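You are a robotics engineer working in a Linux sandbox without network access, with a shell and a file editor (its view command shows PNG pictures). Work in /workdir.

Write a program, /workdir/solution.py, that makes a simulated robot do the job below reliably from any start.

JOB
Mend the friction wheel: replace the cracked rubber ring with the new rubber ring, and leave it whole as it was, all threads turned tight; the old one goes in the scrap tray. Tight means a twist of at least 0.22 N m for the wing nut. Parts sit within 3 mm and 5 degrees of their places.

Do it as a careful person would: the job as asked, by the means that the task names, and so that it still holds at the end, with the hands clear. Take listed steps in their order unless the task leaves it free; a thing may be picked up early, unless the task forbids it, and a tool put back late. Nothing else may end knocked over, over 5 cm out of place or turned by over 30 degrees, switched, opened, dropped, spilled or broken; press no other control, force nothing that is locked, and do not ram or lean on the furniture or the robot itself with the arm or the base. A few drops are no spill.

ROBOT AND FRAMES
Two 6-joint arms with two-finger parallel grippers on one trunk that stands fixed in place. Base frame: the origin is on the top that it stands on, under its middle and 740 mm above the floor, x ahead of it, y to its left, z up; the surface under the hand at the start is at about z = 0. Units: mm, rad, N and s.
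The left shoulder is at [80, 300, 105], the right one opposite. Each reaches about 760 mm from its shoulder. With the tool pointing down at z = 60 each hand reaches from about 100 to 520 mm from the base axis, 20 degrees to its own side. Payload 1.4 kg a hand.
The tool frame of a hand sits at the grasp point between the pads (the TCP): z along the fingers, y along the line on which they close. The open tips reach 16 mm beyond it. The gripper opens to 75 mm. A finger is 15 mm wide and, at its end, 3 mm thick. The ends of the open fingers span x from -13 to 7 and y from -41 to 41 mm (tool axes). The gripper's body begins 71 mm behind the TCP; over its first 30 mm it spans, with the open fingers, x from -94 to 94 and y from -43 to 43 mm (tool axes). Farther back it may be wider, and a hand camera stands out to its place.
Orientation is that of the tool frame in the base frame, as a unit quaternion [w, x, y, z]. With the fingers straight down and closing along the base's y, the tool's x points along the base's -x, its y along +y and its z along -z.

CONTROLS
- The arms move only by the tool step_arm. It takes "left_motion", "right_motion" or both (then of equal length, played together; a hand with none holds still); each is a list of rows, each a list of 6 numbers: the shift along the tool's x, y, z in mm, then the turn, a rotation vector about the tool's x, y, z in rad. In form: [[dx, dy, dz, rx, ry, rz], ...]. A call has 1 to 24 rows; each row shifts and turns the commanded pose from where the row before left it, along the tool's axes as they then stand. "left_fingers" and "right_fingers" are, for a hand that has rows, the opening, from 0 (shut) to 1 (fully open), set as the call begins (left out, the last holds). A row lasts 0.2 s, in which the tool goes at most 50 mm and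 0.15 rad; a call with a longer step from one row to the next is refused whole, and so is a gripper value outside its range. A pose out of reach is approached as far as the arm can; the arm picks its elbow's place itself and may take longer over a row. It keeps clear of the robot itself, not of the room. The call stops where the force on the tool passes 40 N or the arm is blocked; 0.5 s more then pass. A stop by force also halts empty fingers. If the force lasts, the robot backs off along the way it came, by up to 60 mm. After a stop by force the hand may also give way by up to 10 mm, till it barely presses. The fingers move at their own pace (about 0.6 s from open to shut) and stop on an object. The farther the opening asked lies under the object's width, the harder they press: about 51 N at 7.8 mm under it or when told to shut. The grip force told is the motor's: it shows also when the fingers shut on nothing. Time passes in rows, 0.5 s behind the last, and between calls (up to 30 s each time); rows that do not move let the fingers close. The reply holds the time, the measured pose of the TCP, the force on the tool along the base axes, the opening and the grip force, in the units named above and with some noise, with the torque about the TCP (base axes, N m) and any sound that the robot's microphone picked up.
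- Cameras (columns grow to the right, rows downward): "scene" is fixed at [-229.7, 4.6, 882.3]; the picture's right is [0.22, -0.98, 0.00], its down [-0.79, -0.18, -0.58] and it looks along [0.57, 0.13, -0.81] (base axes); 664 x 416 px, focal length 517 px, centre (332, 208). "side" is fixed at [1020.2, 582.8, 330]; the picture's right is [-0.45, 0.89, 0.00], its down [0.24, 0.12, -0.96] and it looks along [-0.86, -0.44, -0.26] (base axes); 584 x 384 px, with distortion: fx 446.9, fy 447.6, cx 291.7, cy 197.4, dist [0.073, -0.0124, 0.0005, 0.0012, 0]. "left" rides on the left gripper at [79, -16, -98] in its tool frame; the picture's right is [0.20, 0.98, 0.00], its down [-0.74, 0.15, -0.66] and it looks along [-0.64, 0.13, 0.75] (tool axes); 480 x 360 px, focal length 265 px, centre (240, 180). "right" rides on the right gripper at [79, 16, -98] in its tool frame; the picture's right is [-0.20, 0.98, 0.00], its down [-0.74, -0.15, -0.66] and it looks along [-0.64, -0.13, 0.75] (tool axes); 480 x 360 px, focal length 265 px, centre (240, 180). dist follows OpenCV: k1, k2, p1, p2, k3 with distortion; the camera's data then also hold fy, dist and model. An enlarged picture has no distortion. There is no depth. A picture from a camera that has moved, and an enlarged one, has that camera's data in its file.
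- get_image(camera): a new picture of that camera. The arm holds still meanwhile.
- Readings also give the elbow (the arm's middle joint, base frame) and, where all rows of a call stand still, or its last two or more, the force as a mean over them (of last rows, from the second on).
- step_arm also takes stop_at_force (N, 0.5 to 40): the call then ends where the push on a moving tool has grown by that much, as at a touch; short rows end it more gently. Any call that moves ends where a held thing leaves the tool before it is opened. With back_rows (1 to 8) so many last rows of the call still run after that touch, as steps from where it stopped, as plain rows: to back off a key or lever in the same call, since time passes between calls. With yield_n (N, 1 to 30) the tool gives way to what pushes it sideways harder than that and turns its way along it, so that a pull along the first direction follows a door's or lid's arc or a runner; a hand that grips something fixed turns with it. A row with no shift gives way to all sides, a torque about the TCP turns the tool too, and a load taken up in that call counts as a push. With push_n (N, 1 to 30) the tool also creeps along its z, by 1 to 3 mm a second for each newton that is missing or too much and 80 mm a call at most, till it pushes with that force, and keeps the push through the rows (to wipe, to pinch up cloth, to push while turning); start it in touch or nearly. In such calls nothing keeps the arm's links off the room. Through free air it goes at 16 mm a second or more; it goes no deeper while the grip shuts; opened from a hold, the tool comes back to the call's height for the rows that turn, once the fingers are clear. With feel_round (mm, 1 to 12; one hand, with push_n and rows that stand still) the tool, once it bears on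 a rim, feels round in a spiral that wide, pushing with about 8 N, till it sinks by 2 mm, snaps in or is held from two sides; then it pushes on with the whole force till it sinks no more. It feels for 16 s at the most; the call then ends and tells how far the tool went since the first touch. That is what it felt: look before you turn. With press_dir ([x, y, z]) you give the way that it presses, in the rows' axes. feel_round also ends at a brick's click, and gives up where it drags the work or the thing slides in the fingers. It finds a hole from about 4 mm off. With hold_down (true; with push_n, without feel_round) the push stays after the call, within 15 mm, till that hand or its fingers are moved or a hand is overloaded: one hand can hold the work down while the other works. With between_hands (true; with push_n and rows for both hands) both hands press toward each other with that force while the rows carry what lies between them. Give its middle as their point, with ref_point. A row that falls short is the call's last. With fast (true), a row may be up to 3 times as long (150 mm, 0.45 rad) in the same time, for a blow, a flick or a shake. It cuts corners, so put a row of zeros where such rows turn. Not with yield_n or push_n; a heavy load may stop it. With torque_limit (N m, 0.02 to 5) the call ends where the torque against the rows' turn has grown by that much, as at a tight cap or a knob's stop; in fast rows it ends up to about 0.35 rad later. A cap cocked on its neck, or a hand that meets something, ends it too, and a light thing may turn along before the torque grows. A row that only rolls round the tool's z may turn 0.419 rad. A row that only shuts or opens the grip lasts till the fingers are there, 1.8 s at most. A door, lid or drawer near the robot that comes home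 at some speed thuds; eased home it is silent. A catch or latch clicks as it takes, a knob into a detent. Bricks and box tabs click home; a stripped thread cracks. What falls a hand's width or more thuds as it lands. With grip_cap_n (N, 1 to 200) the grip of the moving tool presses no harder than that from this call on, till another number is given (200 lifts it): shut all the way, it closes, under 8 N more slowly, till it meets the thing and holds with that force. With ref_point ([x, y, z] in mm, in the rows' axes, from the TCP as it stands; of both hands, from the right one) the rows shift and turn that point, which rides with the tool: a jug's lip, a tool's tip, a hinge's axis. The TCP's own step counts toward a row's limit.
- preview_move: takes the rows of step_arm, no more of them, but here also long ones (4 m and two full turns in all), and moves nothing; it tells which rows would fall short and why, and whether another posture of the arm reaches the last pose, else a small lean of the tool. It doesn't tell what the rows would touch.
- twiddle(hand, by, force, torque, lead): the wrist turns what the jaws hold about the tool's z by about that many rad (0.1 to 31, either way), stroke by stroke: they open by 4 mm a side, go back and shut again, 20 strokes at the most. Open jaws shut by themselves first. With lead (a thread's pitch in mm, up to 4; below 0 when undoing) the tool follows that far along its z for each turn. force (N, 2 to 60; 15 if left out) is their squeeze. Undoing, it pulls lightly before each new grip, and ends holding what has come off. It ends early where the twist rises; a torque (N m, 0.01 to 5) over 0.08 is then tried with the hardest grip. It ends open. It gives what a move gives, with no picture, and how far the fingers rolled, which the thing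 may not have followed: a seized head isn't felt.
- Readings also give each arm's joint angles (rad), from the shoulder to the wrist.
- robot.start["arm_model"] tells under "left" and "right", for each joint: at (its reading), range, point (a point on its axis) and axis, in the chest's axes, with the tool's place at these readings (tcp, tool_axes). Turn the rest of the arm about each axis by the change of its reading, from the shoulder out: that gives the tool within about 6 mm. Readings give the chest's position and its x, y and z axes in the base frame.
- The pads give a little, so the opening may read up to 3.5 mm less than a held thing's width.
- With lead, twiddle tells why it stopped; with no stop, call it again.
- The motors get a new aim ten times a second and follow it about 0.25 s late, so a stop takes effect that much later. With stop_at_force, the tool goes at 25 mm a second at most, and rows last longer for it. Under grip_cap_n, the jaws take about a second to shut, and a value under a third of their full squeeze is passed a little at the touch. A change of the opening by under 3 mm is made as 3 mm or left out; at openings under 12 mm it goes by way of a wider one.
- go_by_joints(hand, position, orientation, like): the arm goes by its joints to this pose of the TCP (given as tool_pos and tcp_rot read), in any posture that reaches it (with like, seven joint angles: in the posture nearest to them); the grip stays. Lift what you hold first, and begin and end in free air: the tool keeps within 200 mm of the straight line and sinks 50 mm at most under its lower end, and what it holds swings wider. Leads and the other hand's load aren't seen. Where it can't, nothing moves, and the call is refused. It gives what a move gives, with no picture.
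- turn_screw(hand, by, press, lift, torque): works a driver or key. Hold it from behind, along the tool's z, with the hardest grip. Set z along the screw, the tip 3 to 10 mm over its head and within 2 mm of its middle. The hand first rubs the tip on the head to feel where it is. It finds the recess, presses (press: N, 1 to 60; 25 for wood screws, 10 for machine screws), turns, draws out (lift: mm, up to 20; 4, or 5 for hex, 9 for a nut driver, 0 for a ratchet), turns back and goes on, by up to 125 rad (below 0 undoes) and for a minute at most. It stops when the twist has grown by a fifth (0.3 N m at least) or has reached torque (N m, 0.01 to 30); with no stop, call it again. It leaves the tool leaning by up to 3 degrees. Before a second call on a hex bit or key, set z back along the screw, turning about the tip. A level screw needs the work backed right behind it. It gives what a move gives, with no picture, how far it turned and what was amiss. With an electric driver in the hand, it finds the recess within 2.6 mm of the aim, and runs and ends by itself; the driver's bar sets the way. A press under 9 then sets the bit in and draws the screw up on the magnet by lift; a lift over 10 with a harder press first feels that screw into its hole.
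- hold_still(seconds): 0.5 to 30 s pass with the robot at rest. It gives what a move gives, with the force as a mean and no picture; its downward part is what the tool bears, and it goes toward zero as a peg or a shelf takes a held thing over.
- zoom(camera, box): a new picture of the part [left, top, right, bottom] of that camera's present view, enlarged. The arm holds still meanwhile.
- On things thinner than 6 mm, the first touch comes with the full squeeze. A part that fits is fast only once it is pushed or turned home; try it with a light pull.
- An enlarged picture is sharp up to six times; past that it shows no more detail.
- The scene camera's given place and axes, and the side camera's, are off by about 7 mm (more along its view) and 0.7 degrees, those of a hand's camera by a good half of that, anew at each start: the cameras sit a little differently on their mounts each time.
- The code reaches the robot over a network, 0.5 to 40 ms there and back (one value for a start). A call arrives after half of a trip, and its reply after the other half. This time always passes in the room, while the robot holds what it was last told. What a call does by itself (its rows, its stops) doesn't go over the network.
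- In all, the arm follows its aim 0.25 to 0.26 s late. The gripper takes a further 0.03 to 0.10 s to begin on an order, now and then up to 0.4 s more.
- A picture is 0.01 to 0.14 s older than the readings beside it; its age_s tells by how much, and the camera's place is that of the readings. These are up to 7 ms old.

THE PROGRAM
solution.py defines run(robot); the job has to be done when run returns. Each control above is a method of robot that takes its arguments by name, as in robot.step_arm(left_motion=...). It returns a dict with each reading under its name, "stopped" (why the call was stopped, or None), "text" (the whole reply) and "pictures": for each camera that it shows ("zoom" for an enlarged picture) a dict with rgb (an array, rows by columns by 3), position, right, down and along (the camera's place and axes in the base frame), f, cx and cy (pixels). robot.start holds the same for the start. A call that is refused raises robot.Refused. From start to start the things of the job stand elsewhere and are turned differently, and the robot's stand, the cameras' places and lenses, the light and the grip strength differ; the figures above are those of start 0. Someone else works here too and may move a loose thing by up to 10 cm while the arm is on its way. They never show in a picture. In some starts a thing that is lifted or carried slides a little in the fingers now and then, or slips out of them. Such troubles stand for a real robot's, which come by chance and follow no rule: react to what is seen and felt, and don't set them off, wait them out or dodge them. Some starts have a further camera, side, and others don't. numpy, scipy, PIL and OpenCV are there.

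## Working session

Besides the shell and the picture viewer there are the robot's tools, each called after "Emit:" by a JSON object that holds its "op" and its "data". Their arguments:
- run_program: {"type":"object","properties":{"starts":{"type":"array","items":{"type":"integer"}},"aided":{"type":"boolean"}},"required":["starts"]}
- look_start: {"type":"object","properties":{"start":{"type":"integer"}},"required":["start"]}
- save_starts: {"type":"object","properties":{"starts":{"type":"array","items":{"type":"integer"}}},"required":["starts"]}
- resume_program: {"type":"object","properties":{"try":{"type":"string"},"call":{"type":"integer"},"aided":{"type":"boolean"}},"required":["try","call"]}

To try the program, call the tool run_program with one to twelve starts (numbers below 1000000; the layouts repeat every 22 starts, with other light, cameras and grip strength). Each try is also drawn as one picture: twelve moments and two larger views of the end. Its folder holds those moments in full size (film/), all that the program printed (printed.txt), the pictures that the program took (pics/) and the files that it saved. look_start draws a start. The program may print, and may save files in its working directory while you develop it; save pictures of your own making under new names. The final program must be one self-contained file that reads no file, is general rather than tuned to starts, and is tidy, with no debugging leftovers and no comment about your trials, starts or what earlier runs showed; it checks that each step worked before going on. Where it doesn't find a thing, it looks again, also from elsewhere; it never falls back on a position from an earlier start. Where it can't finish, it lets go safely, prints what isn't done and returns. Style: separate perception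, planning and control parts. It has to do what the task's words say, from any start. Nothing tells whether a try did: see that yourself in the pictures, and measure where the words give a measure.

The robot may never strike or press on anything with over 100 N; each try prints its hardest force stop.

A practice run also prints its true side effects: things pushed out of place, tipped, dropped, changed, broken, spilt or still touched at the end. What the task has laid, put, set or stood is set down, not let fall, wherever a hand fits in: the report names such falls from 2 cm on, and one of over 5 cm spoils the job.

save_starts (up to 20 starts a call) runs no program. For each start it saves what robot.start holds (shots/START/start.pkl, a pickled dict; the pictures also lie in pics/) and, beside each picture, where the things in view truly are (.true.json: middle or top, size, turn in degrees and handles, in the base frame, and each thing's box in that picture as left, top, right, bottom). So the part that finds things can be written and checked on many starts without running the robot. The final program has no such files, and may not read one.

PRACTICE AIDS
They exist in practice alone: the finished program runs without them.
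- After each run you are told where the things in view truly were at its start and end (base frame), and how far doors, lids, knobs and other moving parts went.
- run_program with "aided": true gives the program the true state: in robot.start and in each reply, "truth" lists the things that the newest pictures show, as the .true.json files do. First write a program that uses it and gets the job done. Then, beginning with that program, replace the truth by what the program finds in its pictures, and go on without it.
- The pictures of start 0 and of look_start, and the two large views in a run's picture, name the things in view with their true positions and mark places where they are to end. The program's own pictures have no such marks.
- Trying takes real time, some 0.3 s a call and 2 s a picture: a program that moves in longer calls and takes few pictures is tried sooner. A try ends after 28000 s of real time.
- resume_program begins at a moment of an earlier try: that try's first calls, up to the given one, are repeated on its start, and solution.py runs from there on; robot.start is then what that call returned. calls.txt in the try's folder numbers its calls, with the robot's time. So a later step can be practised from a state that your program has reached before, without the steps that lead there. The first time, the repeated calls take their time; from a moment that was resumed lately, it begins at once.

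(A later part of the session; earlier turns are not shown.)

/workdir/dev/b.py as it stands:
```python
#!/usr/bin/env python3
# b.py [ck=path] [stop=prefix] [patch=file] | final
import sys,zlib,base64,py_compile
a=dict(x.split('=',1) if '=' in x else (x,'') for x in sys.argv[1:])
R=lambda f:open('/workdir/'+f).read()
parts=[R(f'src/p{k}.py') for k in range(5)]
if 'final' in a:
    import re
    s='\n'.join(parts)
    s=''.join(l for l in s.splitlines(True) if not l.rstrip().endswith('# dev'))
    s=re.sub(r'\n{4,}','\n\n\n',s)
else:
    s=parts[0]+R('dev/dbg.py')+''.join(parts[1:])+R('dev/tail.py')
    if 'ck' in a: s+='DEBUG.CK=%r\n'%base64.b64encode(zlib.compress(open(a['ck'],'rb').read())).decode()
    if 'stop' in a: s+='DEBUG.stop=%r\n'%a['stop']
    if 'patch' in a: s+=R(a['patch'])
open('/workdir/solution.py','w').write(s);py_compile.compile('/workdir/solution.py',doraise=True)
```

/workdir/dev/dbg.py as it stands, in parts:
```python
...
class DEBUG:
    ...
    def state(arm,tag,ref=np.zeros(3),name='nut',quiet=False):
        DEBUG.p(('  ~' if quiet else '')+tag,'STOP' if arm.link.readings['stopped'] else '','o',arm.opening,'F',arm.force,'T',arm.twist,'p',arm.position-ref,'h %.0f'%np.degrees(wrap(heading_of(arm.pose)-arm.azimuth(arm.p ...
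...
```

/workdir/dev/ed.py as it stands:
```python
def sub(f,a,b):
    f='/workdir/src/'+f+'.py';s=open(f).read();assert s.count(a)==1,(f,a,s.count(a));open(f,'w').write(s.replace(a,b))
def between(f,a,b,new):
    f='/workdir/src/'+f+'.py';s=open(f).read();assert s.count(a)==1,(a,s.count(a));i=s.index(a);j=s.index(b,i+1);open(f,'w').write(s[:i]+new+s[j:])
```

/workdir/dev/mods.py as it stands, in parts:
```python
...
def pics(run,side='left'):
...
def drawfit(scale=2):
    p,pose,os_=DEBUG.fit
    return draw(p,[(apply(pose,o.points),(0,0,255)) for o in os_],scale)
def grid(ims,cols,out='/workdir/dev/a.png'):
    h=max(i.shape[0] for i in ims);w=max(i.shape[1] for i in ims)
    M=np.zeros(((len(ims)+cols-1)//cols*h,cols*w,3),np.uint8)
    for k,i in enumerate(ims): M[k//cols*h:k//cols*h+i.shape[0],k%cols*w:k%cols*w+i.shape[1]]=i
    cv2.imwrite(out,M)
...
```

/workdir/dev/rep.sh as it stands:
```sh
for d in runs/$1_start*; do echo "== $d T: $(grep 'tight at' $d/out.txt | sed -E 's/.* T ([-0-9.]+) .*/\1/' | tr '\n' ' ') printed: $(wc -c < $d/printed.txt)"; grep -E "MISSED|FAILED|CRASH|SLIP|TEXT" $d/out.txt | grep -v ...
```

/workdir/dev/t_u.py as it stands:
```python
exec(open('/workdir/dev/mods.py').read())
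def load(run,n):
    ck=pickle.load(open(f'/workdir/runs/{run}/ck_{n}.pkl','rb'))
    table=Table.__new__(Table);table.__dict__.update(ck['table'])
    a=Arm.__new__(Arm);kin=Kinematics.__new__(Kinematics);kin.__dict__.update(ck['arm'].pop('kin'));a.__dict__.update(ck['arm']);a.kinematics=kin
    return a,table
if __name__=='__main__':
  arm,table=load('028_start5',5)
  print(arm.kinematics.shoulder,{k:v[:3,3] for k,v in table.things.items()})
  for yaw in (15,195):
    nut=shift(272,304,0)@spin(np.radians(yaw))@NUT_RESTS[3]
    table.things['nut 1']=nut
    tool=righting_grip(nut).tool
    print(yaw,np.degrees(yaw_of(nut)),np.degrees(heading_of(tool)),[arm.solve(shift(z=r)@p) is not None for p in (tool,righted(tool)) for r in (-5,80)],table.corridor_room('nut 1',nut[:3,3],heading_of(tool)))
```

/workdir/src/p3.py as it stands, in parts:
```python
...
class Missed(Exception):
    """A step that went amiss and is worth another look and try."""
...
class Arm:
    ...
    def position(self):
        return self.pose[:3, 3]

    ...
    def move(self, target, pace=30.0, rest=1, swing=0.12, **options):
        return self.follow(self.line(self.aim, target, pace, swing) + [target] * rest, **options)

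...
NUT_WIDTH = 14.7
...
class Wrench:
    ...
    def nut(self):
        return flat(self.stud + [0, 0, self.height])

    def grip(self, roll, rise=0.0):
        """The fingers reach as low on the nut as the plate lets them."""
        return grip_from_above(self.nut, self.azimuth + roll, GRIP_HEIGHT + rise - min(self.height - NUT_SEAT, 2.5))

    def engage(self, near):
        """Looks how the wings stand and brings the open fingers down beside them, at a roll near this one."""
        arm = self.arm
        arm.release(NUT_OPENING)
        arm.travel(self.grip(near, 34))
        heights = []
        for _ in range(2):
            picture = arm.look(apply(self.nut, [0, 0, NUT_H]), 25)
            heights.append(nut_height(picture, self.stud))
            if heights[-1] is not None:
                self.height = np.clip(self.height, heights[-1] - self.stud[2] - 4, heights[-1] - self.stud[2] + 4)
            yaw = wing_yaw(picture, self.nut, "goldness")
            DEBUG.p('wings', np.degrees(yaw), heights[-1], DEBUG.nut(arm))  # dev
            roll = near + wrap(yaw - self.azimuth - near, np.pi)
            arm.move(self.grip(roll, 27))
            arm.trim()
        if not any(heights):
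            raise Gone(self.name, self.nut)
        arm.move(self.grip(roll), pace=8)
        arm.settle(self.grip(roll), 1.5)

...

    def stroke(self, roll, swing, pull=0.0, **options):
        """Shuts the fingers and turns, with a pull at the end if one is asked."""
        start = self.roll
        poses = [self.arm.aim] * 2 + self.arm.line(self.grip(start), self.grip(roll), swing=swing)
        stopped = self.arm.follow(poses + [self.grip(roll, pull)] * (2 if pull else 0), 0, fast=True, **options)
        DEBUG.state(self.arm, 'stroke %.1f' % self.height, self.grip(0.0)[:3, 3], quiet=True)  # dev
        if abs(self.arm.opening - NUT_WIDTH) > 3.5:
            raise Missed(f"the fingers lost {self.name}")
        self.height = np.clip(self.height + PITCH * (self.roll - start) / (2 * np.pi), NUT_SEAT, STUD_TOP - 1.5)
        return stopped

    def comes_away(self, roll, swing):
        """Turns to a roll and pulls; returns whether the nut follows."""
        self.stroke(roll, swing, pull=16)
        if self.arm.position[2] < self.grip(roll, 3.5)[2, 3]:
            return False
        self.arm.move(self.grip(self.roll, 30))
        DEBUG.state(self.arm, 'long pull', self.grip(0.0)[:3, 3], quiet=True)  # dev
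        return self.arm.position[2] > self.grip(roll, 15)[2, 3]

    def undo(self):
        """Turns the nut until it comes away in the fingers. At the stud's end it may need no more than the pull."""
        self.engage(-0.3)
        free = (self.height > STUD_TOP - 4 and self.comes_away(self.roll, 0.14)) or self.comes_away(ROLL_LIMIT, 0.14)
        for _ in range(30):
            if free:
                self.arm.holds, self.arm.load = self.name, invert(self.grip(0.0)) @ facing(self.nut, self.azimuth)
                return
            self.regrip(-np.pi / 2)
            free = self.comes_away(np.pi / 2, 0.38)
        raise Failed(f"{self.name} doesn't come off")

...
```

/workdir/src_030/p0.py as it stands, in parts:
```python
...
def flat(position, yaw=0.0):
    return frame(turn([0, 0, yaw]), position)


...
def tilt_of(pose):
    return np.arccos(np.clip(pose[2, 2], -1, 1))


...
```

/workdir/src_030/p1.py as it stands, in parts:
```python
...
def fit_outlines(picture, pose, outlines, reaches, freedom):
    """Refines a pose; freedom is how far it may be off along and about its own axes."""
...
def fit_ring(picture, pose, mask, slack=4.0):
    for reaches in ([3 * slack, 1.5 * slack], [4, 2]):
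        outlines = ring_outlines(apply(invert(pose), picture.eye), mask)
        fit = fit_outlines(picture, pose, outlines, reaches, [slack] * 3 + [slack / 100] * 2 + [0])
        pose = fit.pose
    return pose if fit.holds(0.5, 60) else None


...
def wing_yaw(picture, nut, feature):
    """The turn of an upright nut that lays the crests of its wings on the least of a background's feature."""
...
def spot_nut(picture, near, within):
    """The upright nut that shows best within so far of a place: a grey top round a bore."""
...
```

```bash
cd /workdir; cat > /tmp/e.py <<'E'
exec(open('/workdir/dev/ed.py').read())
sub('p3','''yaw = wing_yaw(picture, self.nut, "goldness")''','''yaw = wing_yaw(picture, spot_nut(picture, self.nut[:3, 3], 6).pose, "goldness")''')
between('p3',"    def comes_away(self, roll, swing):","    def undo(self):",'''    def comes_away(self, roll, swing):
        """Turns to a roll and pulls; returns whether the nut follows."""
        arm, start = self.arm, self.arm.position[2]
        self.stroke(roll, swing, pull=16)
        if arm.position[2] < start + 3.5:
            return False
        arm.move(self.grip(self.roll, 30))
        DEBUG.state(arm, 'long pull', self.grip(0.0)[:3, 3], quiet=True)  # dev
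        self.check_grip()
        return arm.position[2] > start + 15

''')
sub('p3','''        if abs(self.arm.opening - NUT_WIDTH) > 3.5:
            raise Missed(f"the fingers lost {self.name}")
        self.height''','''        self.check_grip()
        self.height''')
sub('p3','''    def stroke(self, roll, swing, pull=0.0, **options):''','''    def check_grip(self):
        if abs(self.arm.opening - NUT_WIDTH) > 3.5:
            raise Missed(f"the fingers lost {self.name}")

    def stroke(self, roll, swing, pull=0.0, **options):''')
E
python /tmp/e.py; grep -n "comes_away" -A3 src/p3.py | tail -22
```

```text
357:    def comes_away(self, roll, swing):
358-        """Turns to a roll and pulls; returns whether the nut follows."""
359-        arm, start = self.arm, self.arm.position[2]
360-        self.stroke(roll, swing, pull=16)
--
371:        free = (self.height > STUD_TOP - 4 and self.comes_away(self.roll, 0.14)) or self.comes_away(ROLL_LIMIT, 0.14)
372-        for _ in range(30):
373-            if free:
374-                self.arm.holds, self.arm.load = self.name, invert(self.grip(0.0)) @ facing(self.nut, self.azimuth)
--
377:            free = self.comes_away(np.pi / 2, 0.38)
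378-        raise Failed(f"{self.name} doesn't come off")
379-
380-    def tighten(self):
```

```bash
cd /workdir; sed -i 's/        return arm.position\[2\] > start + 15/        return arm.position[2] > self.grip(roll, 14)[2, 3]/' src/p3.py; python dev/b.py; rm -rf src_032; cp -r src src_032
```

```text
(no output)
```

Emit:
{"op": "run_program", "data": {"starts": [74,75,76,77,78,79,80,81,82,83,84,85]}}

```text
start 74: the program ran to its end; ended at 1019 s after 543 calls; force stops 0; side effects: none; picture: runs/032_start74/film.png
truly, at the start (base frame, mm): new rubber ring middle [261.0, 30.0, 8.0], turned -8.0 degrees; clamp plate middle [438.0, 198.0, 56.0], turned -135.0 degrees; wing nut middle [407.0, 166.0, 59.0], turned -135.0 degrees; wing nut middle [482.0, 186.0, 59.0], turned -135.0 degrees; wing nut middle [427.0, 241.0, 59.0], turned -135.0 degrees; cracked rubber ring middle [438.0, 198.0, 38.0], turned -135.0 degrees; scrap top [653.0, 319.0, 4.0], turned -118.0 degrees; scrap tray middle [653.0, 319.0, 15.0], turned -118.0 degrees; leaflet middle [606.0, -94.0, 133.0], turned -135.0 degrees
truly, at the end (base frame, mm): new rubber ring middle [439.0, 198.0, 38.0], turned 26.0 degrees; clamp plate middle [439.0, 197.0, 56.0], turned -135.0 degrees; wing nut middle [407.0, 166.0, 58.0], turned -128.0 degrees; wing nut middle [482.0, 186.0, 58.0], turned -126.0 degrees; wing nut middle [427.0, 241.0, 58.0], turned 177.0 degrees; cracked rubber ring middle [649.0, 317.0, 12.0], turned -81.0 degrees; scrap top [653.0, 319.0, 4.0], turned -118.0 degrees; leaflet middle [606.0, -94.0, 133.0], turned -135.0 degrees

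start 75: the program ran to its end; ended at 1042 s after 561 calls; force stops 0; side effects: none; picture: runs/032_start75/film.png
truly, at the start (base frame, mm): new rubber ring middle [281.0, 237.0, 8.0], turned 50.0 degrees; clamp plate middle [438.0, 198.0, 56.0], turned -135.0 degrees; wing nut middle [407.0, 166.0, 59.0], turned -135.0 degrees; wing nut middle [482.0, 186.0, 59.0], turned -135.0 degrees; wing nut middle [427.0, 241.0, 59.0], turned -135.0 degrees; cracked rubber ring middle [438.0, 198.0, 38.0], turned -135.0 degrees; scrap top [681.0, 305.0, 4.0], turned -134.0 degrees; scrap tray middle [681.0, 305.0, 15.0], turned -134.0 degrees; leaflet middle [557.0, -68.0, 133.0], turned -126.0 degrees
truly, at the end (base frame, mm): new rubber ring middle [439.0, 197.0, 38.0], turned 33.0 degrees; clamp plate middle [438.0, 198.0, 56.0], turned -135.0 degrees; wing nut middle [407.0, 166.0, 58.0], turned -133.0 degrees; wing nut middle [482.0, 186.0, 58.0], turned -127.0 degrees; wing nut middle [427.0, 241.0, 58.0], turned 48.0 degrees; cracked rubber ring middle [671.0, 309.0, 12.0], turned -148.0 degrees; scrap top [681.0, 305.0, 4.0], turned -134.0 degrees; leaflet middle [557.0, -68.0, 133.0], turned -126.0 degrees

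start 76: the program ran to its end; ended at 1051 s after 554 calls; force stops 0; side effects: none; picture: runs/032_start76/film.png
truly, at the start (base frame, mm): new rubber ring middle [247.0, -38.0, 8.0], turned -112.0 degrees; clamp plate middle [403.0, 233.0, 56.0], turned -135.0 degrees; wing nut middle [371.0, 202.0, 59.0], turned -135.0 degrees; wing nut middle [447.0, 222.0, 59.0], turned -135.0 degrees; wing nut middle [391.0, 277.0, 59.0], turned -135.0 degrees; cracked rubber ring middle [403.0, 233.0, 38.0], turned -135.0 degrees; scrap top [559.0, 503.0, 4.0], turned -108.0 degrees; scrap tray middle [559.0, 503.0, 15.0], turned -108.0 degrees; leaflet middle [656.0, 135.0, 133.0], turned -143.0 degrees
truly, at the end (base frame, mm): new rubber ring middle [404.0, 233.0, 38.0], turned -89.0 degrees; clamp plate middle [403.0, 233.0, 56.0], turned -135.0 degrees; wing nut middle [371.0, 202.0, 58.0], turned 83.0 degrees; wing nut middle [447.0, 222.0, 58.0], turned -128.0 degrees; wing nut middle [391.0, 277.0, 58.0], turned 58.0 degrees; cracked rubber ring middle [553.0, 500.0, 12.0], turned -64.0 degrees; scrap top [559.0, 503.0, 4.0], turned -108.0 degrees; scrap tray middle [559.0, 503.0, 15.0], turned -108.0 degrees

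start 77: the program ran to its end; ended at 1043 s after 570 calls; force stops 0; side effects: none; picture: runs/032_start77/film.png
truly, at the start (base frame, mm): new rubber ring middle [301.0, 294.0, 8.0], turned 139.0 degrees; clamp plate middle [332.0, 163.0, 56.0], turned -135.0 degrees; wing nut middle [301.0, 131.0, 59.0], turned -135.0 degrees; wing nut middle [376.0, 151.0, 59.0], turned -135.0 degrees; wing nut middle [321.0, 206.0, 59.0], turned -135.0 degrees; cracked rubber ring middle [332.0, 163.0, 38.0], turned -135.0 degrees; scrap top [572.0, 349.0, 4.0], turned -148.0 degrees; scrap tray middle [572.0, 349.0, 15.0], turned -148.0 degrees; leaflet middle [577.0, -24.0, 133.0], turned -141.0 degrees
truly, at the end (base frame, mm): new rubber ring middle [333.0, 163.0, 38.0], turned 106.0 degrees; clamp plate middle [333.0, 162.0, 56.0], turned -135.0 degrees; wing nut middle [301.0, 131.0, 58.0], turned 25.0 degrees; wing nut middle [376.0, 151.0, 58.0], turned -9.0 degrees; wing nut middle [321.0, 206.0, 58.0], turned -136.0 degrees; cracked rubber ring middle [569.0, 354.0, 12.0], turned -20.0 degrees; scrap top [572.0, 349.0, 4.0], turned -148.0 degrees; scrap tray middle [572.0, 349.0, 15.0], turned -148.0 degrees

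start 78: the program ran to its end; ended at 760 s after 444 calls; force stops 0; side effects: none; picture: runs/032_start78/film.png
truly, at the start (base frame, mm): new rubber ring middle [205.0, 28.0, 8.0], turned -14.0 degrees; clamp plate middle [403.0, 233.0, 56.0], turned -135.0 degrees; wing nut middle [371.0, 202.0, 59.0], turned -135.0 degrees; wing nut middle [447.0, 222.0, 59.0], turned -135.0 degrees; wing nut middle [391.0, 277.0, 59.0], turned -135.0 degrees; cracked rubber ring middle [403.0, 233.0, 38.0], turned -135.0 degrees; scrap top [595.0, 374.0, 4.0], turned -107.0 degrees; scrap tray middle [595.0, 374.0, 15.0], turned -107.0 degrees; leaflet middle [679.0, 77.0, 133.0], turned -132.0 degrees
truly, at the end (base frame, mm): new rubber ring middle [404.0, 234.0, 38.0], turned 11.0 degrees; clamp plate middle [403.0, 234.0, 56.0], turned -135.0 degrees; wing nut middle [280.0, 194.0, 10.0], turned -110.0 degrees; wing nut middle [370.0, 104.0, 10.0], turned 125.0 degrees; wing nut middle [391.0, 277.0, 58.0], turned -106.0 degrees; cracked rubber ring middle [586.0, 373.0, 12.0], turned -66.0 degrees; scrap top [595.0, 374.0, 4.0], turned -107.0 degrees; scrap tray middle [595.0, 374.0, 15.0], turned -107.0 degrees
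Stopped, as the nut 2 didn't come to rest on the table. Not done: screw nut 2 back on; screw nut 3 back on; check that nut 1 is tight; check that nut 2 is tight; check that nut 3 is tight; check the mended wheel.

start 79: the program ran to its end; ended at 1036 s after 561 calls; force stops 0; side effects: none; picture: runs/032_start79/film.png
truly, at the start (base frame, mm): new rubber ring middle [256.0, 250.0, 8.0], turned 76.0 degrees; clamp plate middle [368.0, 127.0, 56.0], turned -135.0 degrees; wing nut middle [336.0, 95.0, 59.0], turned -135.0 degrees; wing nut middle [411.0, 116.0, 59.0], turned -135.0 degrees; wing nut middle [356.0, 171.0, 59.0], turned -135.0 degrees; cracked rubber ring middle [368.0, 127.0, 38.0], turned -135.0 degrees; scrap top [514.0, 309.0, 4.0], turned -135.0 degrees; scrap tray middle [514.0, 309.0, 15.0], turned -135.0 degrees; leaflet middle [618.0, -14.0, 133.0], turned -116.0 degrees
truly, at the end (base frame, mm): new rubber ring middle [369.0, 127.0, 38.0], turned 55.0 degrees; clamp plate middle [367.0, 127.0, 56.0], turned -135.0 degrees; wing nut middle [336.0, 95.0, 58.0], turned 29.0 degrees; wing nut middle [411.0, 116.0, 58.0], turned 29.0 degrees; wing nut middle [356.0, 171.0, 58.0], turned 41.0 degrees; cracked rubber ring middle [512.0, 311.0, 12.0], turned -92.0 degrees; scrap top [514.0, 309.0, 4.0], turned -135.0 degrees; scrap tray middle [514.0, 309.0, 15.0], turned -135.0 degrees

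start 80: the program ran to its end; ended at 1083 s after 610 calls; force stops 0; side effects: none; picture: runs/032_start80/film.png
truly, at the start (base frame, mm): new rubber ring middle [207.0, -81.0, 8.0], turned 91.0 degrees; clamp plate middle [332.0, 92.0, 56.0], turned -135.0 degrees; wing nut middle [301.0, 60.0, 59.0], turned -135.0 degrees; wing nut middle [376.0, 80.0, 59.0], turned -135.0 degrees; wing nut middle [321.0, 135.0, 59.0], turned -135.0 degrees; cracked rubber ring middle [332.0, 92.0, 38.0], turned -135.0 degrees; scrap top [599.0, 260.0, 4.0], turned -146.0 degrees; scrap tray middle [599.0, 260.0, 15.0], turned -146.0 degrees; leaflet middle [624.0, -67.0, 133.0], turned -137.0 degrees
truly, at the end (base frame, mm): new rubber ring middle [333.0, 92.0, 38.0], turned 121.0 degrees; clamp plate middle [332.0, 91.0, 56.0], turned -135.0 degrees; wing nut middle [301.0, 60.0, 58.0], turned 16.0 degrees; wing nut middle [376.0, 80.0, 58.0], turned 27.0 degrees; wing nut middle [321.0, 135.0, 58.0], turned 38.0 degrees; cracked rubber ring middle [597.0, 266.0, 12.0], turned -91.0 degrees; scrap top [599.0, 260.0, 4.0], turned -146.0 degrees; scrap tray middle [599.0, 260.0, 15.0], turned -146.0 degrees

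start 81: the program ran to its end; ended at 1093 s after 593 calls; force stops 0; side effects: none; picture: runs/032_start81/film.png
truly, at the start (base frame, mm): new rubber ring middle [208.0, 21.0, 8.0], turned 40.0 degrees; clamp plate middle [368.0, 127.0, 56.0], turned -135.0 degrees; wing nut middle [336.0, 95.0, 59.0], turned -135.0 degrees; wing nut middle [411.0, 116.0, 59.0], turned -135.0 degrees; wing nut middle [356.0, 171.0, 59.0], turned -135.0 degrees; cracked rubber ring middle [368.0, 127.0, 38.0], turned -135.0 degrees; scrap top [565.0, 226.0, 4.0], turned -141.0 degrees; scrap tray middle [565.0, 226.0, 15.0], turned -141.0 degrees; leaflet middle [652.0, -32.0, 133.0], turned -131.0 degrees
truly, at the end (base frame, mm): new rubber ring middle [368.0, 127.0, 38.0], turned 64.0 degrees; clamp plate middle [368.0, 128.0, 56.0], turned -135.0 degrees; wing nut middle [336.0, 95.0, 58.0], turned -10.0 degrees; wing nut middle [411.0, 116.0, 58.0], turned 40.0 degrees; wing nut middle [356.0, 171.0, 58.0], turned -135.0 degrees; cracked rubber ring middle [557.0, 231.0, 12.0], turned -154.0 degrees; scrap top [565.0, 226.0, 4.0], turned -141.0 degrees; scrap tray middle [565.0, 226.0, 15.0], turned -141.0 degrees

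start 82: the program ran to its end; ended at 1069 s after 574 calls; force stops 0; side effects: none; picture: runs/032_start82/film.png
truly, at the start (base frame, mm): new rubber ring middle [207.0, 28.0, 8.0], turned -159.0 degrees; clamp plate middle [438.0, 198.0, 56.0], turned -135.0 degrees; wing nut middle [407.0, 166.0, 59.0], turned -135.0 degrees; wing nut middle [482.0, 186.0, 59.0], turned -135.0 degrees; wing nut middle [427.0, 241.0, 59.0], turned -135.0 degrees; cracked rubber ring middle [438.0, 198.0, 38.0], turned -135.0 degrees; scrap top [591.0, 418.0, 4.0], turned -124.0 degrees; scrap tray middle [591.0, 418.0, 15.0], turned -124.0 degrees; leaflet middle [658.0, 8.0, 133.0], turned -130.0 degrees
truly, at the end (base frame, mm): new rubber ring middle [439.0, 198.0, 38.0], turned -129.0 degrees; clamp plate middle [439.0, 198.0, 56.0], turned -135.0 degrees; wing nut middle [407.0, 166.0, 58.0], turned -133.0 degrees; wing nut middle [482.0, 186.0, 58.0], turned 95.0 degrees; wing nut middle [427.0, 241.0, 58.0], turned -113.0 degrees; cracked rubber ring middle [585.0, 419.0, 12.0], turned 4.0 degrees; scrap top [591.0, 418.0, 4.0], turned -124.0 degrees; scrap tray middle [591.0, 418.0, 15.0], turned -124.0 degrees

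start 83: the program ran to its end; ended at 517 s after 257 calls; force stops 0; side effects: none; picture: runs/032_start83/film.png
truly, at the start (base frame, mm): new rubber ring middle [255.0, -23.0, 8.0], turned -18.0 degrees; clamp plate middle [403.0, 163.0, 56.0], turned -135.0 degrees; wing nut middle [371.0, 131.0, 59.0], turned -135.0 degrees; wing nut middle [447.0, 151.0, 59.0], turned -135.0 degrees; wing nut middle [391.0, 206.0, 59.0], turned -135.0 degrees; cracked rubber ring middle [403.0, 163.0, 38.0], turned -135.0 degrees; scrap top [534.0, 366.0, 4.0], turned -122.0 degrees; scrap tray middle [534.0, 366.0, 15.0], turned -122.0 degrees; leaflet middle [679.0, -44.0, 133.0], turned -133.0 degrees
truly, at the end (base frame, mm): new rubber ring middle [255.0, -23.0, 8.0], turned -18.0 degrees; clamp plate middle [263.0, 283.0, 10.0], turned -115.0 degrees; wing nut middle [213.0, 108.0, 10.0], turned -70.0 degrees; wing nut middle [345.0, 377.0, 10.0], turned 175.0 degrees; wing nut middle [268.0, 158.0, 10.0], turned 126.0 degrees; cracked rubber ring middle [403.0, 163.0, 38.0], turned -135.0 degrees; scrap top [534.0, 366.0, 4.0], turned -122.0 degrees; scrap tray middle [534.0, 366.0, 15.0], turned -122.0 degrees
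Stopped, as the old ring isn't where it was. Not done: lay the cracked ring in the scrap tray; seat the new ring; put the clamp plate back; screw nut 1 back on; screw nut 2 back on; screw nut 3 back on; check that nut 1 is tight; check that nut 2 is tight; check that nut 3 is tight; check the mended wheel.

start 84: the program ran to its end; ended at 1028 s after 551 calls; force stops 0; side effects: none; picture: runs/032_start84/film.png
truly, at the start (base frame, mm): new rubber ring middle [149.0, -97.0, 8.0], turned 80.0 degrees; clamp plate middle [368.0, 127.0, 56.0], turned -135.0 degrees; wing nut middle [336.0, 95.0, 59.0], turned -135.0 degrees; wing nut middle [411.0, 116.0, 59.0], turned -135.0 degrees; wing nut middle [356.0, 171.0, 59.0], turned -135.0 degrees; cracked rubber ring middle [368.0, 127.0, 38.0], turned -135.0 degrees; scrap top [583.0, 258.0, 4.0], turned -112.0 degrees; scrap tray middle [583.0, 258.0, 15.0], turned -112.0 degrees; leaflet middle [585.0, -110.0, 133.0], turned -135.0 degrees
truly, at the end (base frame, mm): new rubber ring middle [369.0, 127.0, 38.0], turned 121.0 degrees; clamp plate middle [369.0, 128.0, 56.0], turned -135.0 degrees; wing nut middle [336.0, 95.0, 58.0], turned 24.0 degrees; wing nut middle [411.0, 116.0, 58.0], turned 41.0 degrees; wing nut middle [356.0, 171.0, 58.0], turned 50.0 degrees; cracked rubber ring middle [582.0, 260.0, 12.0], turned -69.0 degrees; scrap top [583.0, 258.0, 4.0], turned -112.0 degrees; leaflet middle [585.0, -110.0, 133.0], turned -135.0 degrees; scrap tray middle [583.0, 258.0, 15.0], turned -112.0 degrees

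start 85: the program ran to its end; ended at 1050 s after 574 calls; force stops 0; side effects: none; picture: runs/032_start85/film.png
truly, at the start (base frame, mm): new rubber ring middle [203.0, -47.0, 8.0], turned 174.0 degrees; clamp plate middle [368.0, 127.0, 56.0], turned -135.0 degrees; wing nut middle [336.0, 95.0, 59.0], turned -135.0 degrees; wing nut middle [411.0, 116.0, 59.0], turned -135.0 degrees; wing nut middle [356.0, 171.0, 59.0], turned -135.0 degrees; cracked rubber ring middle [368.0, 127.0, 38.0], turned -135.0 degrees; scrap top [594.0, 274.0, 4.0], turned -131.0 degrees; scrap tray middle [594.0, 274.0, 15.0], turned -131.0 degrees; leaflet middle [652.0, -16.0, 133.0], turned -139.0 degrees
truly, at the end (base frame, mm): new rubber ring middle [368.0, 127.0, 38.0], turned -155.0 degrees; clamp plate middle [368.0, 128.0, 56.0], turned -135.0 degrees; wing nut middle [336.0, 95.0, 58.0], turned 29.0 degrees; wing nut middle [411.0, 116.0, 58.0], turned 27.0 degrees; wing nut middle [356.0, 171.0, 58.0], turned 38.0 degrees; cracked rubber ring middle [601.0, 268.0, 12.0], turned -81.0 degrees; scrap top [594.0, 274.0, 4.0], turned -131.0 degrees; scrap tray middle [594.0, 274.0, 15.0], turned -131.0 degrees
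```

```bash
cd /workdir; sh dev/rep.sh 032 | cut -c1-150; echo; grep -v "~" runs/032_start78/out.txt | awk -F'[][ ]' '$2>=385' | cut -c1-150; echo; grep -v "~" runs/032_start83/out.txt | awk -F'[][ ]' '$2>=205' | cut -c1-150
```

```text
== runs/032_start74 T: 0.53 0.59 0.69 0.69 0.63 0.65  printed: 0
== runs/032_start75 T: 0.65 0.56 0.55 0.65 0.69 0.62  printed: 0
== runs/032_start76 T: 0.55 0.74 0.63 0.56 0.66 0.61  printed: 0
== runs/032_start77 T: 0.57 0.54 0.62 0.67 0.59 0.59  printed: 0
[518 981s] TEXT ["left hand out of reach, approached as far as the arm can: row 1 (row 1: the arm can't take that pose from this posture; short by 0.0
[545 1014s] TEXT ["left hand out of reach, approached as far as the arm can: row 1 (row 1: the arm can't take that pose from this posture; short by 0.
== runs/032_start78 T: 0.65  printed: 213
[405 713s] MISSED the nut 2 didn't come to rest on the table
[412 721s] MISSED the nut 2 didn't come to rest on the table
[419 728s] MISSED the nut 2 didn't come to rest on the table
[424 734s] MISSED the nut 2 didn't come to rest on the table
[429 740s] MISSED the nut 2 didn't come to rest on the table
[434 746s] MISSED the nut 2 didn't come to rest on the table
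[434 746s] FAILED the nut 2 didn't come to rest on the table
== runs/032_start79 T: 0.56 0.53 0.56 0.58 0.55 0.55  printed: 0
== runs/032_start80 T: 0.54 0.62 0.87 0.53 0.64 0.77  printed: 0
[331 577s] TEXT ['stopped in row 5 (left hand): the held thing left the tool; the commanded pose is now the measured one'] 0.0
[331 577s] SLIP plate [311.5 264.6  24.1] yaw 15 tilt 1.0 []
[331 577s] MISSED the plate slipped out of the fingers
== runs/032_start81 T: 0.55 0.6 0.54 0.79 0.62 0.75  printed: 0
== runs/032_start82 T: 0.53 0.69 0.57 0.6 0.55 0.59  printed: 0
[221 454s] TEXT ['stopped in row 5 (left hand): the held thing left the tool; the commanded pose is now the measured one'] 0.0
[221 454s] SLIP old ring [422.5 253.5 148.5] yaw -12 tilt 8.9 []
[221 454s] MISSED the old ring slipped out of the fingers
[528 1004s] TEXT ["left hand out of reach, approached as far as the arm can: row 1 (row 1: the arm can't take that pose from this posture; short by 0.
[565 1054s] TEXT ["left hand out of reach, approached as far as the arm can: row 1 (row 1: the arm can't take that pose from this posture; short by 0.
== runs/032_start83 T:  printed: 308
[215 458s] MISSED the old ring isn't where it was
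[222 467s] MISSED the old ring isn't where it was
[229 477s] MISSED the old ring isn't where it was
[236 487s] MISSED the old ring isn't where it was
[243 496s] MISSED the old ring isn't where it was
[250 506s] MISSED the old ring isn't where it was
[250 506s] FAILED the old ring isn't where it was
== runs/032_start84 T: 0.59 0.61 0.59 0.56 0.55 0.63  printed: 0
== runs/032_start85 T: 0.54 0.61 0.6 0.68 0.59 0.6  printed: 0

[395 698s] stray 0.73 [4.9 2.1] lean -0.30 room 3 gap -0.2  o 47.9 F [-2.5  1.5  6.1] T -0.07 p [320.5 207.2  16.6] h -130 None
[399 704s] stray up  o 34.8 F [-0.2 -0.1 -1.1] T -0.02 p [305.2 203.6  98.2] h -129 None
[405 713s] set down nut 2 gap 16.1  o 34.8 F [ 0.6 -3.2  8.9] T -0.2 p [276.9 198.9  33.1] h -0 None
[405 713s] MISSED the nut 2 didn't come to rest on the table
[412 721s] set down nut 2 gap 15.8  o 34.8 F [ 2.2 -4.  10. ] T -0.19 p [277.4 198.6  32.8] h -0 None
[412 721s] MISSED the nut 2 didn't come to rest on the table
[419 728s] set down nut 2 gap 15.3  o 34.8 F [ 0.9 -2.6 10.2] T -0.15 p [277.7 198.6  32.2] h -0 None
[419 728s] MISSED the nut 2 didn't come to rest on the table
[424 734s] set down nut 2 gap 19.4  o 34.8 F [ 0.8 -1.7  6.8] T -0.13 p [277.6 199.3  36.4] h 0 None
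[424 734s] MISSED the nut 2 didn't come to rest on the table
[429 740s] set down nut 2 gap 20.3  o 34.8 F [ 0.8 -2.4  8.2] T -0.12 p [277.3 199.8  37.3] h 0 None
[429 740s] MISSED the nut 2 didn't come to rest on the table
[434 746s] set down nut 2 gap 19.1  o 34.8 F [ 1.6 -1.7  7.1] T -0.13 p [277.6 199.3  36.1] h -0 None
[434 746s] MISSED the nut 2 didn't come to rest on the table
[434 746s] FAILED the nut 2 didn't come to rest on the table
[444 760s] real 1106.6304640769958

[205 445s] set down plate gap -1.3  o 24.7 F [2.1 0.7 6.7] T -0.07 p [265.4 289.7  19.3] h -0 []
[209 449s] locate plate 0.81 [262.7 289.8  -2.9] yaw 4 tilt 1.0 []
[209 449s] ===== lay the cracked ring in the scrap tray (ck 10)
[211 452s] locate tray 0.96 [528.3 370.5  -0.5] yaw 58 tilt 0.7 []
[213 454s] locate old ring 0.02 [403.1 168.6  31.9] yaw -0 tilt 0.9 []
[213 454s] lies at [-237.9   -2.4   25.6] 0.8835362486406972
[213 454s] plan old ring (0.3, -1, 5, 3) roll 30
[215 458s] close None []
[215 458s] MISSED the old ring isn't where it was
[218 461s] locate tray 0.96 [528.7 370.   -0.3] yaw 58 tilt 0.6 []
[220 464s] locate old ring 0.02 [402.8 168.8  32.2] yaw -0 tilt 1.0 []
[220 464s] lies at [-237.7   -1.7   26. ] 0.9233541530610281
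[220 464s] plan old ring (0.3, -1, 5, 3) roll 30
[222 467s] close None []
[222 467s] MISSED the old ring isn't where it was
[225 471s] locate tray 0.97 [528.2 369.9  -0.7] yaw 58 tilt 0.7 []
[227 474s] locate old ring 0.02 [403.  168.4  32. ] yaw -0 tilt 1.0 []
[227 474s] lies at [-237.7   -2.2   25.7] 0.8278697450631795
[227 474s] plan old ring (0.3, -1, 5, 3) roll 30
[229 477s] close None []
[229 477s] MISSED the old ring isn't where it was
[232 481s] locate tray 0.96 [528.3 369.8  -0.3] yaw 58 tilt 0.7 []
[234 483s] locate old ring 0.02 [402.9 168.7  32.1] yaw -0 tilt 1.0 []
[234 483s] lies at [-237.3   -2.    25.5] 0.9062175069226528
[234 483s] plan old ring (0.3, -1, 5, 3) roll 30
[236 487s] close None []
[236 487s] MISSED the old ring isn't where it was
[239 491s] locate tray 0.96 [528.3 370.1  -0.4] yaw 58 tilt 0.7 []
[241 493s] locate old ring 0.02 [402.7 168.4  31.8] yaw -0 tilt 1.1 []
[241 493s] lies at [-238.    -2.    25.2] 0.9304531669762183
[241 493s] plan old ring (0.3, -1, 5, 3) roll 30
[243 496s] close None []
[243 496s] MISSED the old ring isn't where it was
[246 500s] locate tray 0.97 [528.1 369.7  -0.9] yaw 58 tilt 0.8 []
[248 503s] locate old ring 0.02 [402.9 168.7  32. ] yaw -0 tilt 1.0 []
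[248 503s] lies at [-237.3   -2.    25.6] 0.9036443814291953
[248 503s] plan old ring (0.3, -1, 5, 3) roll 30
[250 506s] close None []
[250 506s] MISSED the old ring isn't where it was
[250 506s] FAILED the old ring isn't where it was
[257 517s] real 805.6845529079437
```

```bash
cd /workdir; grep -v "~" runs/032_start78/out.txt | grep -E "nut" | grep -v "=====" | cut -c1-150 | head -30; cat > dev/t_w.py <<'E'
exec(open('/workdir/dev/t_u.py').read().split("if __name__")[0])
P=[p for p in pics('032_start78') if 360<=p.index<=400]
print([p.index for p in P])
ims=[p.rgb[...,::-1] for p in P]
Q={p.index:p for p in pics('032_start83')}
ring=flat([403.1,168.6,31.9])
fit_ring(Q[215],ring,'brown');ims.append(drawfit(1))
p,pose,os_=DEBUG.fit;print(pose[:3,3],np.degrees(tilt_of(pose)));f=fit_outlines(p,pose,os_,[2],[.1]*3+[0]*3);print(f.support,f.seen)
ims.append(cv2.cvtColor(np.clip((Q[215].unlike_brown-3.5)*100,0,255).astype(np.uint8),cv2.COLOR_GRAY2BGR))
ims.append(Q[213].rgb[...,::-1])
grid(ims,4)
E
python dev/t_w.py
```

```text
[76 155s] set down nut 1 gap -1.1  o 14.4 F [-1.  -0.8  7.2] T 0.01 p [288.3 304.8  15.1] h 0 None
[80 160s] locate nut 1 [288.6 304.4   0.9] yaw 159 tilt 0.0 None
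[126 274s] set down nut 2 gap 0.1  o 14.2 F [ 2.  -0.7  6.3] T -0.01 p [294.8 160.   17.5] h -0 None
[130 279s] locate nut 2 [294.1 160.7   1.4] yaw 126 tilt 0.0 None
[175 392s] set down nut 3 gap 1.5  o 14.2 F [-1.6  1.   4.9] T 0.01 p [370.  105.3  19.5] h -0 None
[179 397s] locate nut 3 [369.4 106.2   2.8] yaw 123 tilt 0.0 None
[307 532s] locate nut 1 [288.  304.5   2. ] yaw 159 tilt 0.0 None
[326 552s] nut gap -2.0  o 14.2 F [-1.1  1.8  3.7] T -0.01 p [ 0.8 -1.   0.2] h 111 None
[365 662s] locate nut 2 None None
[368 667s] locate nut 2 None None
[372 671s] search nut 2 0.42 0.76 [317.4 206.6   0. ] yaw 120 tilt 0.0 []
[405 713s] set down nut 2 gap 16.1  o 34.8 F [ 0.6 -3.2  8.9] T -0.2 p [276.9 198.9  33.1] h -0 None
[405 713s] MISSED the nut 2 didn't come to rest on the table
[412 721s] set down nut 2 gap 15.8  o 34.8 F [ 2.2 -4.  10. ] T -0.19 p [277.4 198.6  32.8] h -0 None
[412 721s] MISSED the nut 2 didn't come to rest on the table
[419 728s] set down nut 2 gap 15.3  o 34.8 F [ 0.9 -2.6 10.2] T -0.15 p [277.7 198.6  32.2] h -0 None
[419 728s] MISSED the nut 2 didn't come to rest on the table
[424 734s] set down nut 2 gap 19.4  o 34.8 F [ 0.8 -1.7  6.8] T -0.13 p [277.6 199.3  36.4] h 0 None
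[424 734s] MISSED the nut 2 didn't come to rest on the table
[429 740s] set down nut 2 gap 20.3  o 34.8 F [ 0.8 -2.4  8.2] T -0.12 p [277.3 199.8  37.3] h 0 None
[429 740s] MISSED the nut 2 didn't come to rest on the table
[434 746s] set down nut 2 gap 19.1  o 34.8 F [ 1.6 -1.7  7.1] T -0.13 p [277.6 199.3  36.1] h -0 None
[434 746s] MISSED the nut 2 didn't come to rest on the table
[434 746s] FAILED the nut 2 didn't come to rest on the table
[365, 368, 371, 372, 374]
[405.83 168.4   31.97] 0.7233174685658169
[36 55] [ 74 112]
```

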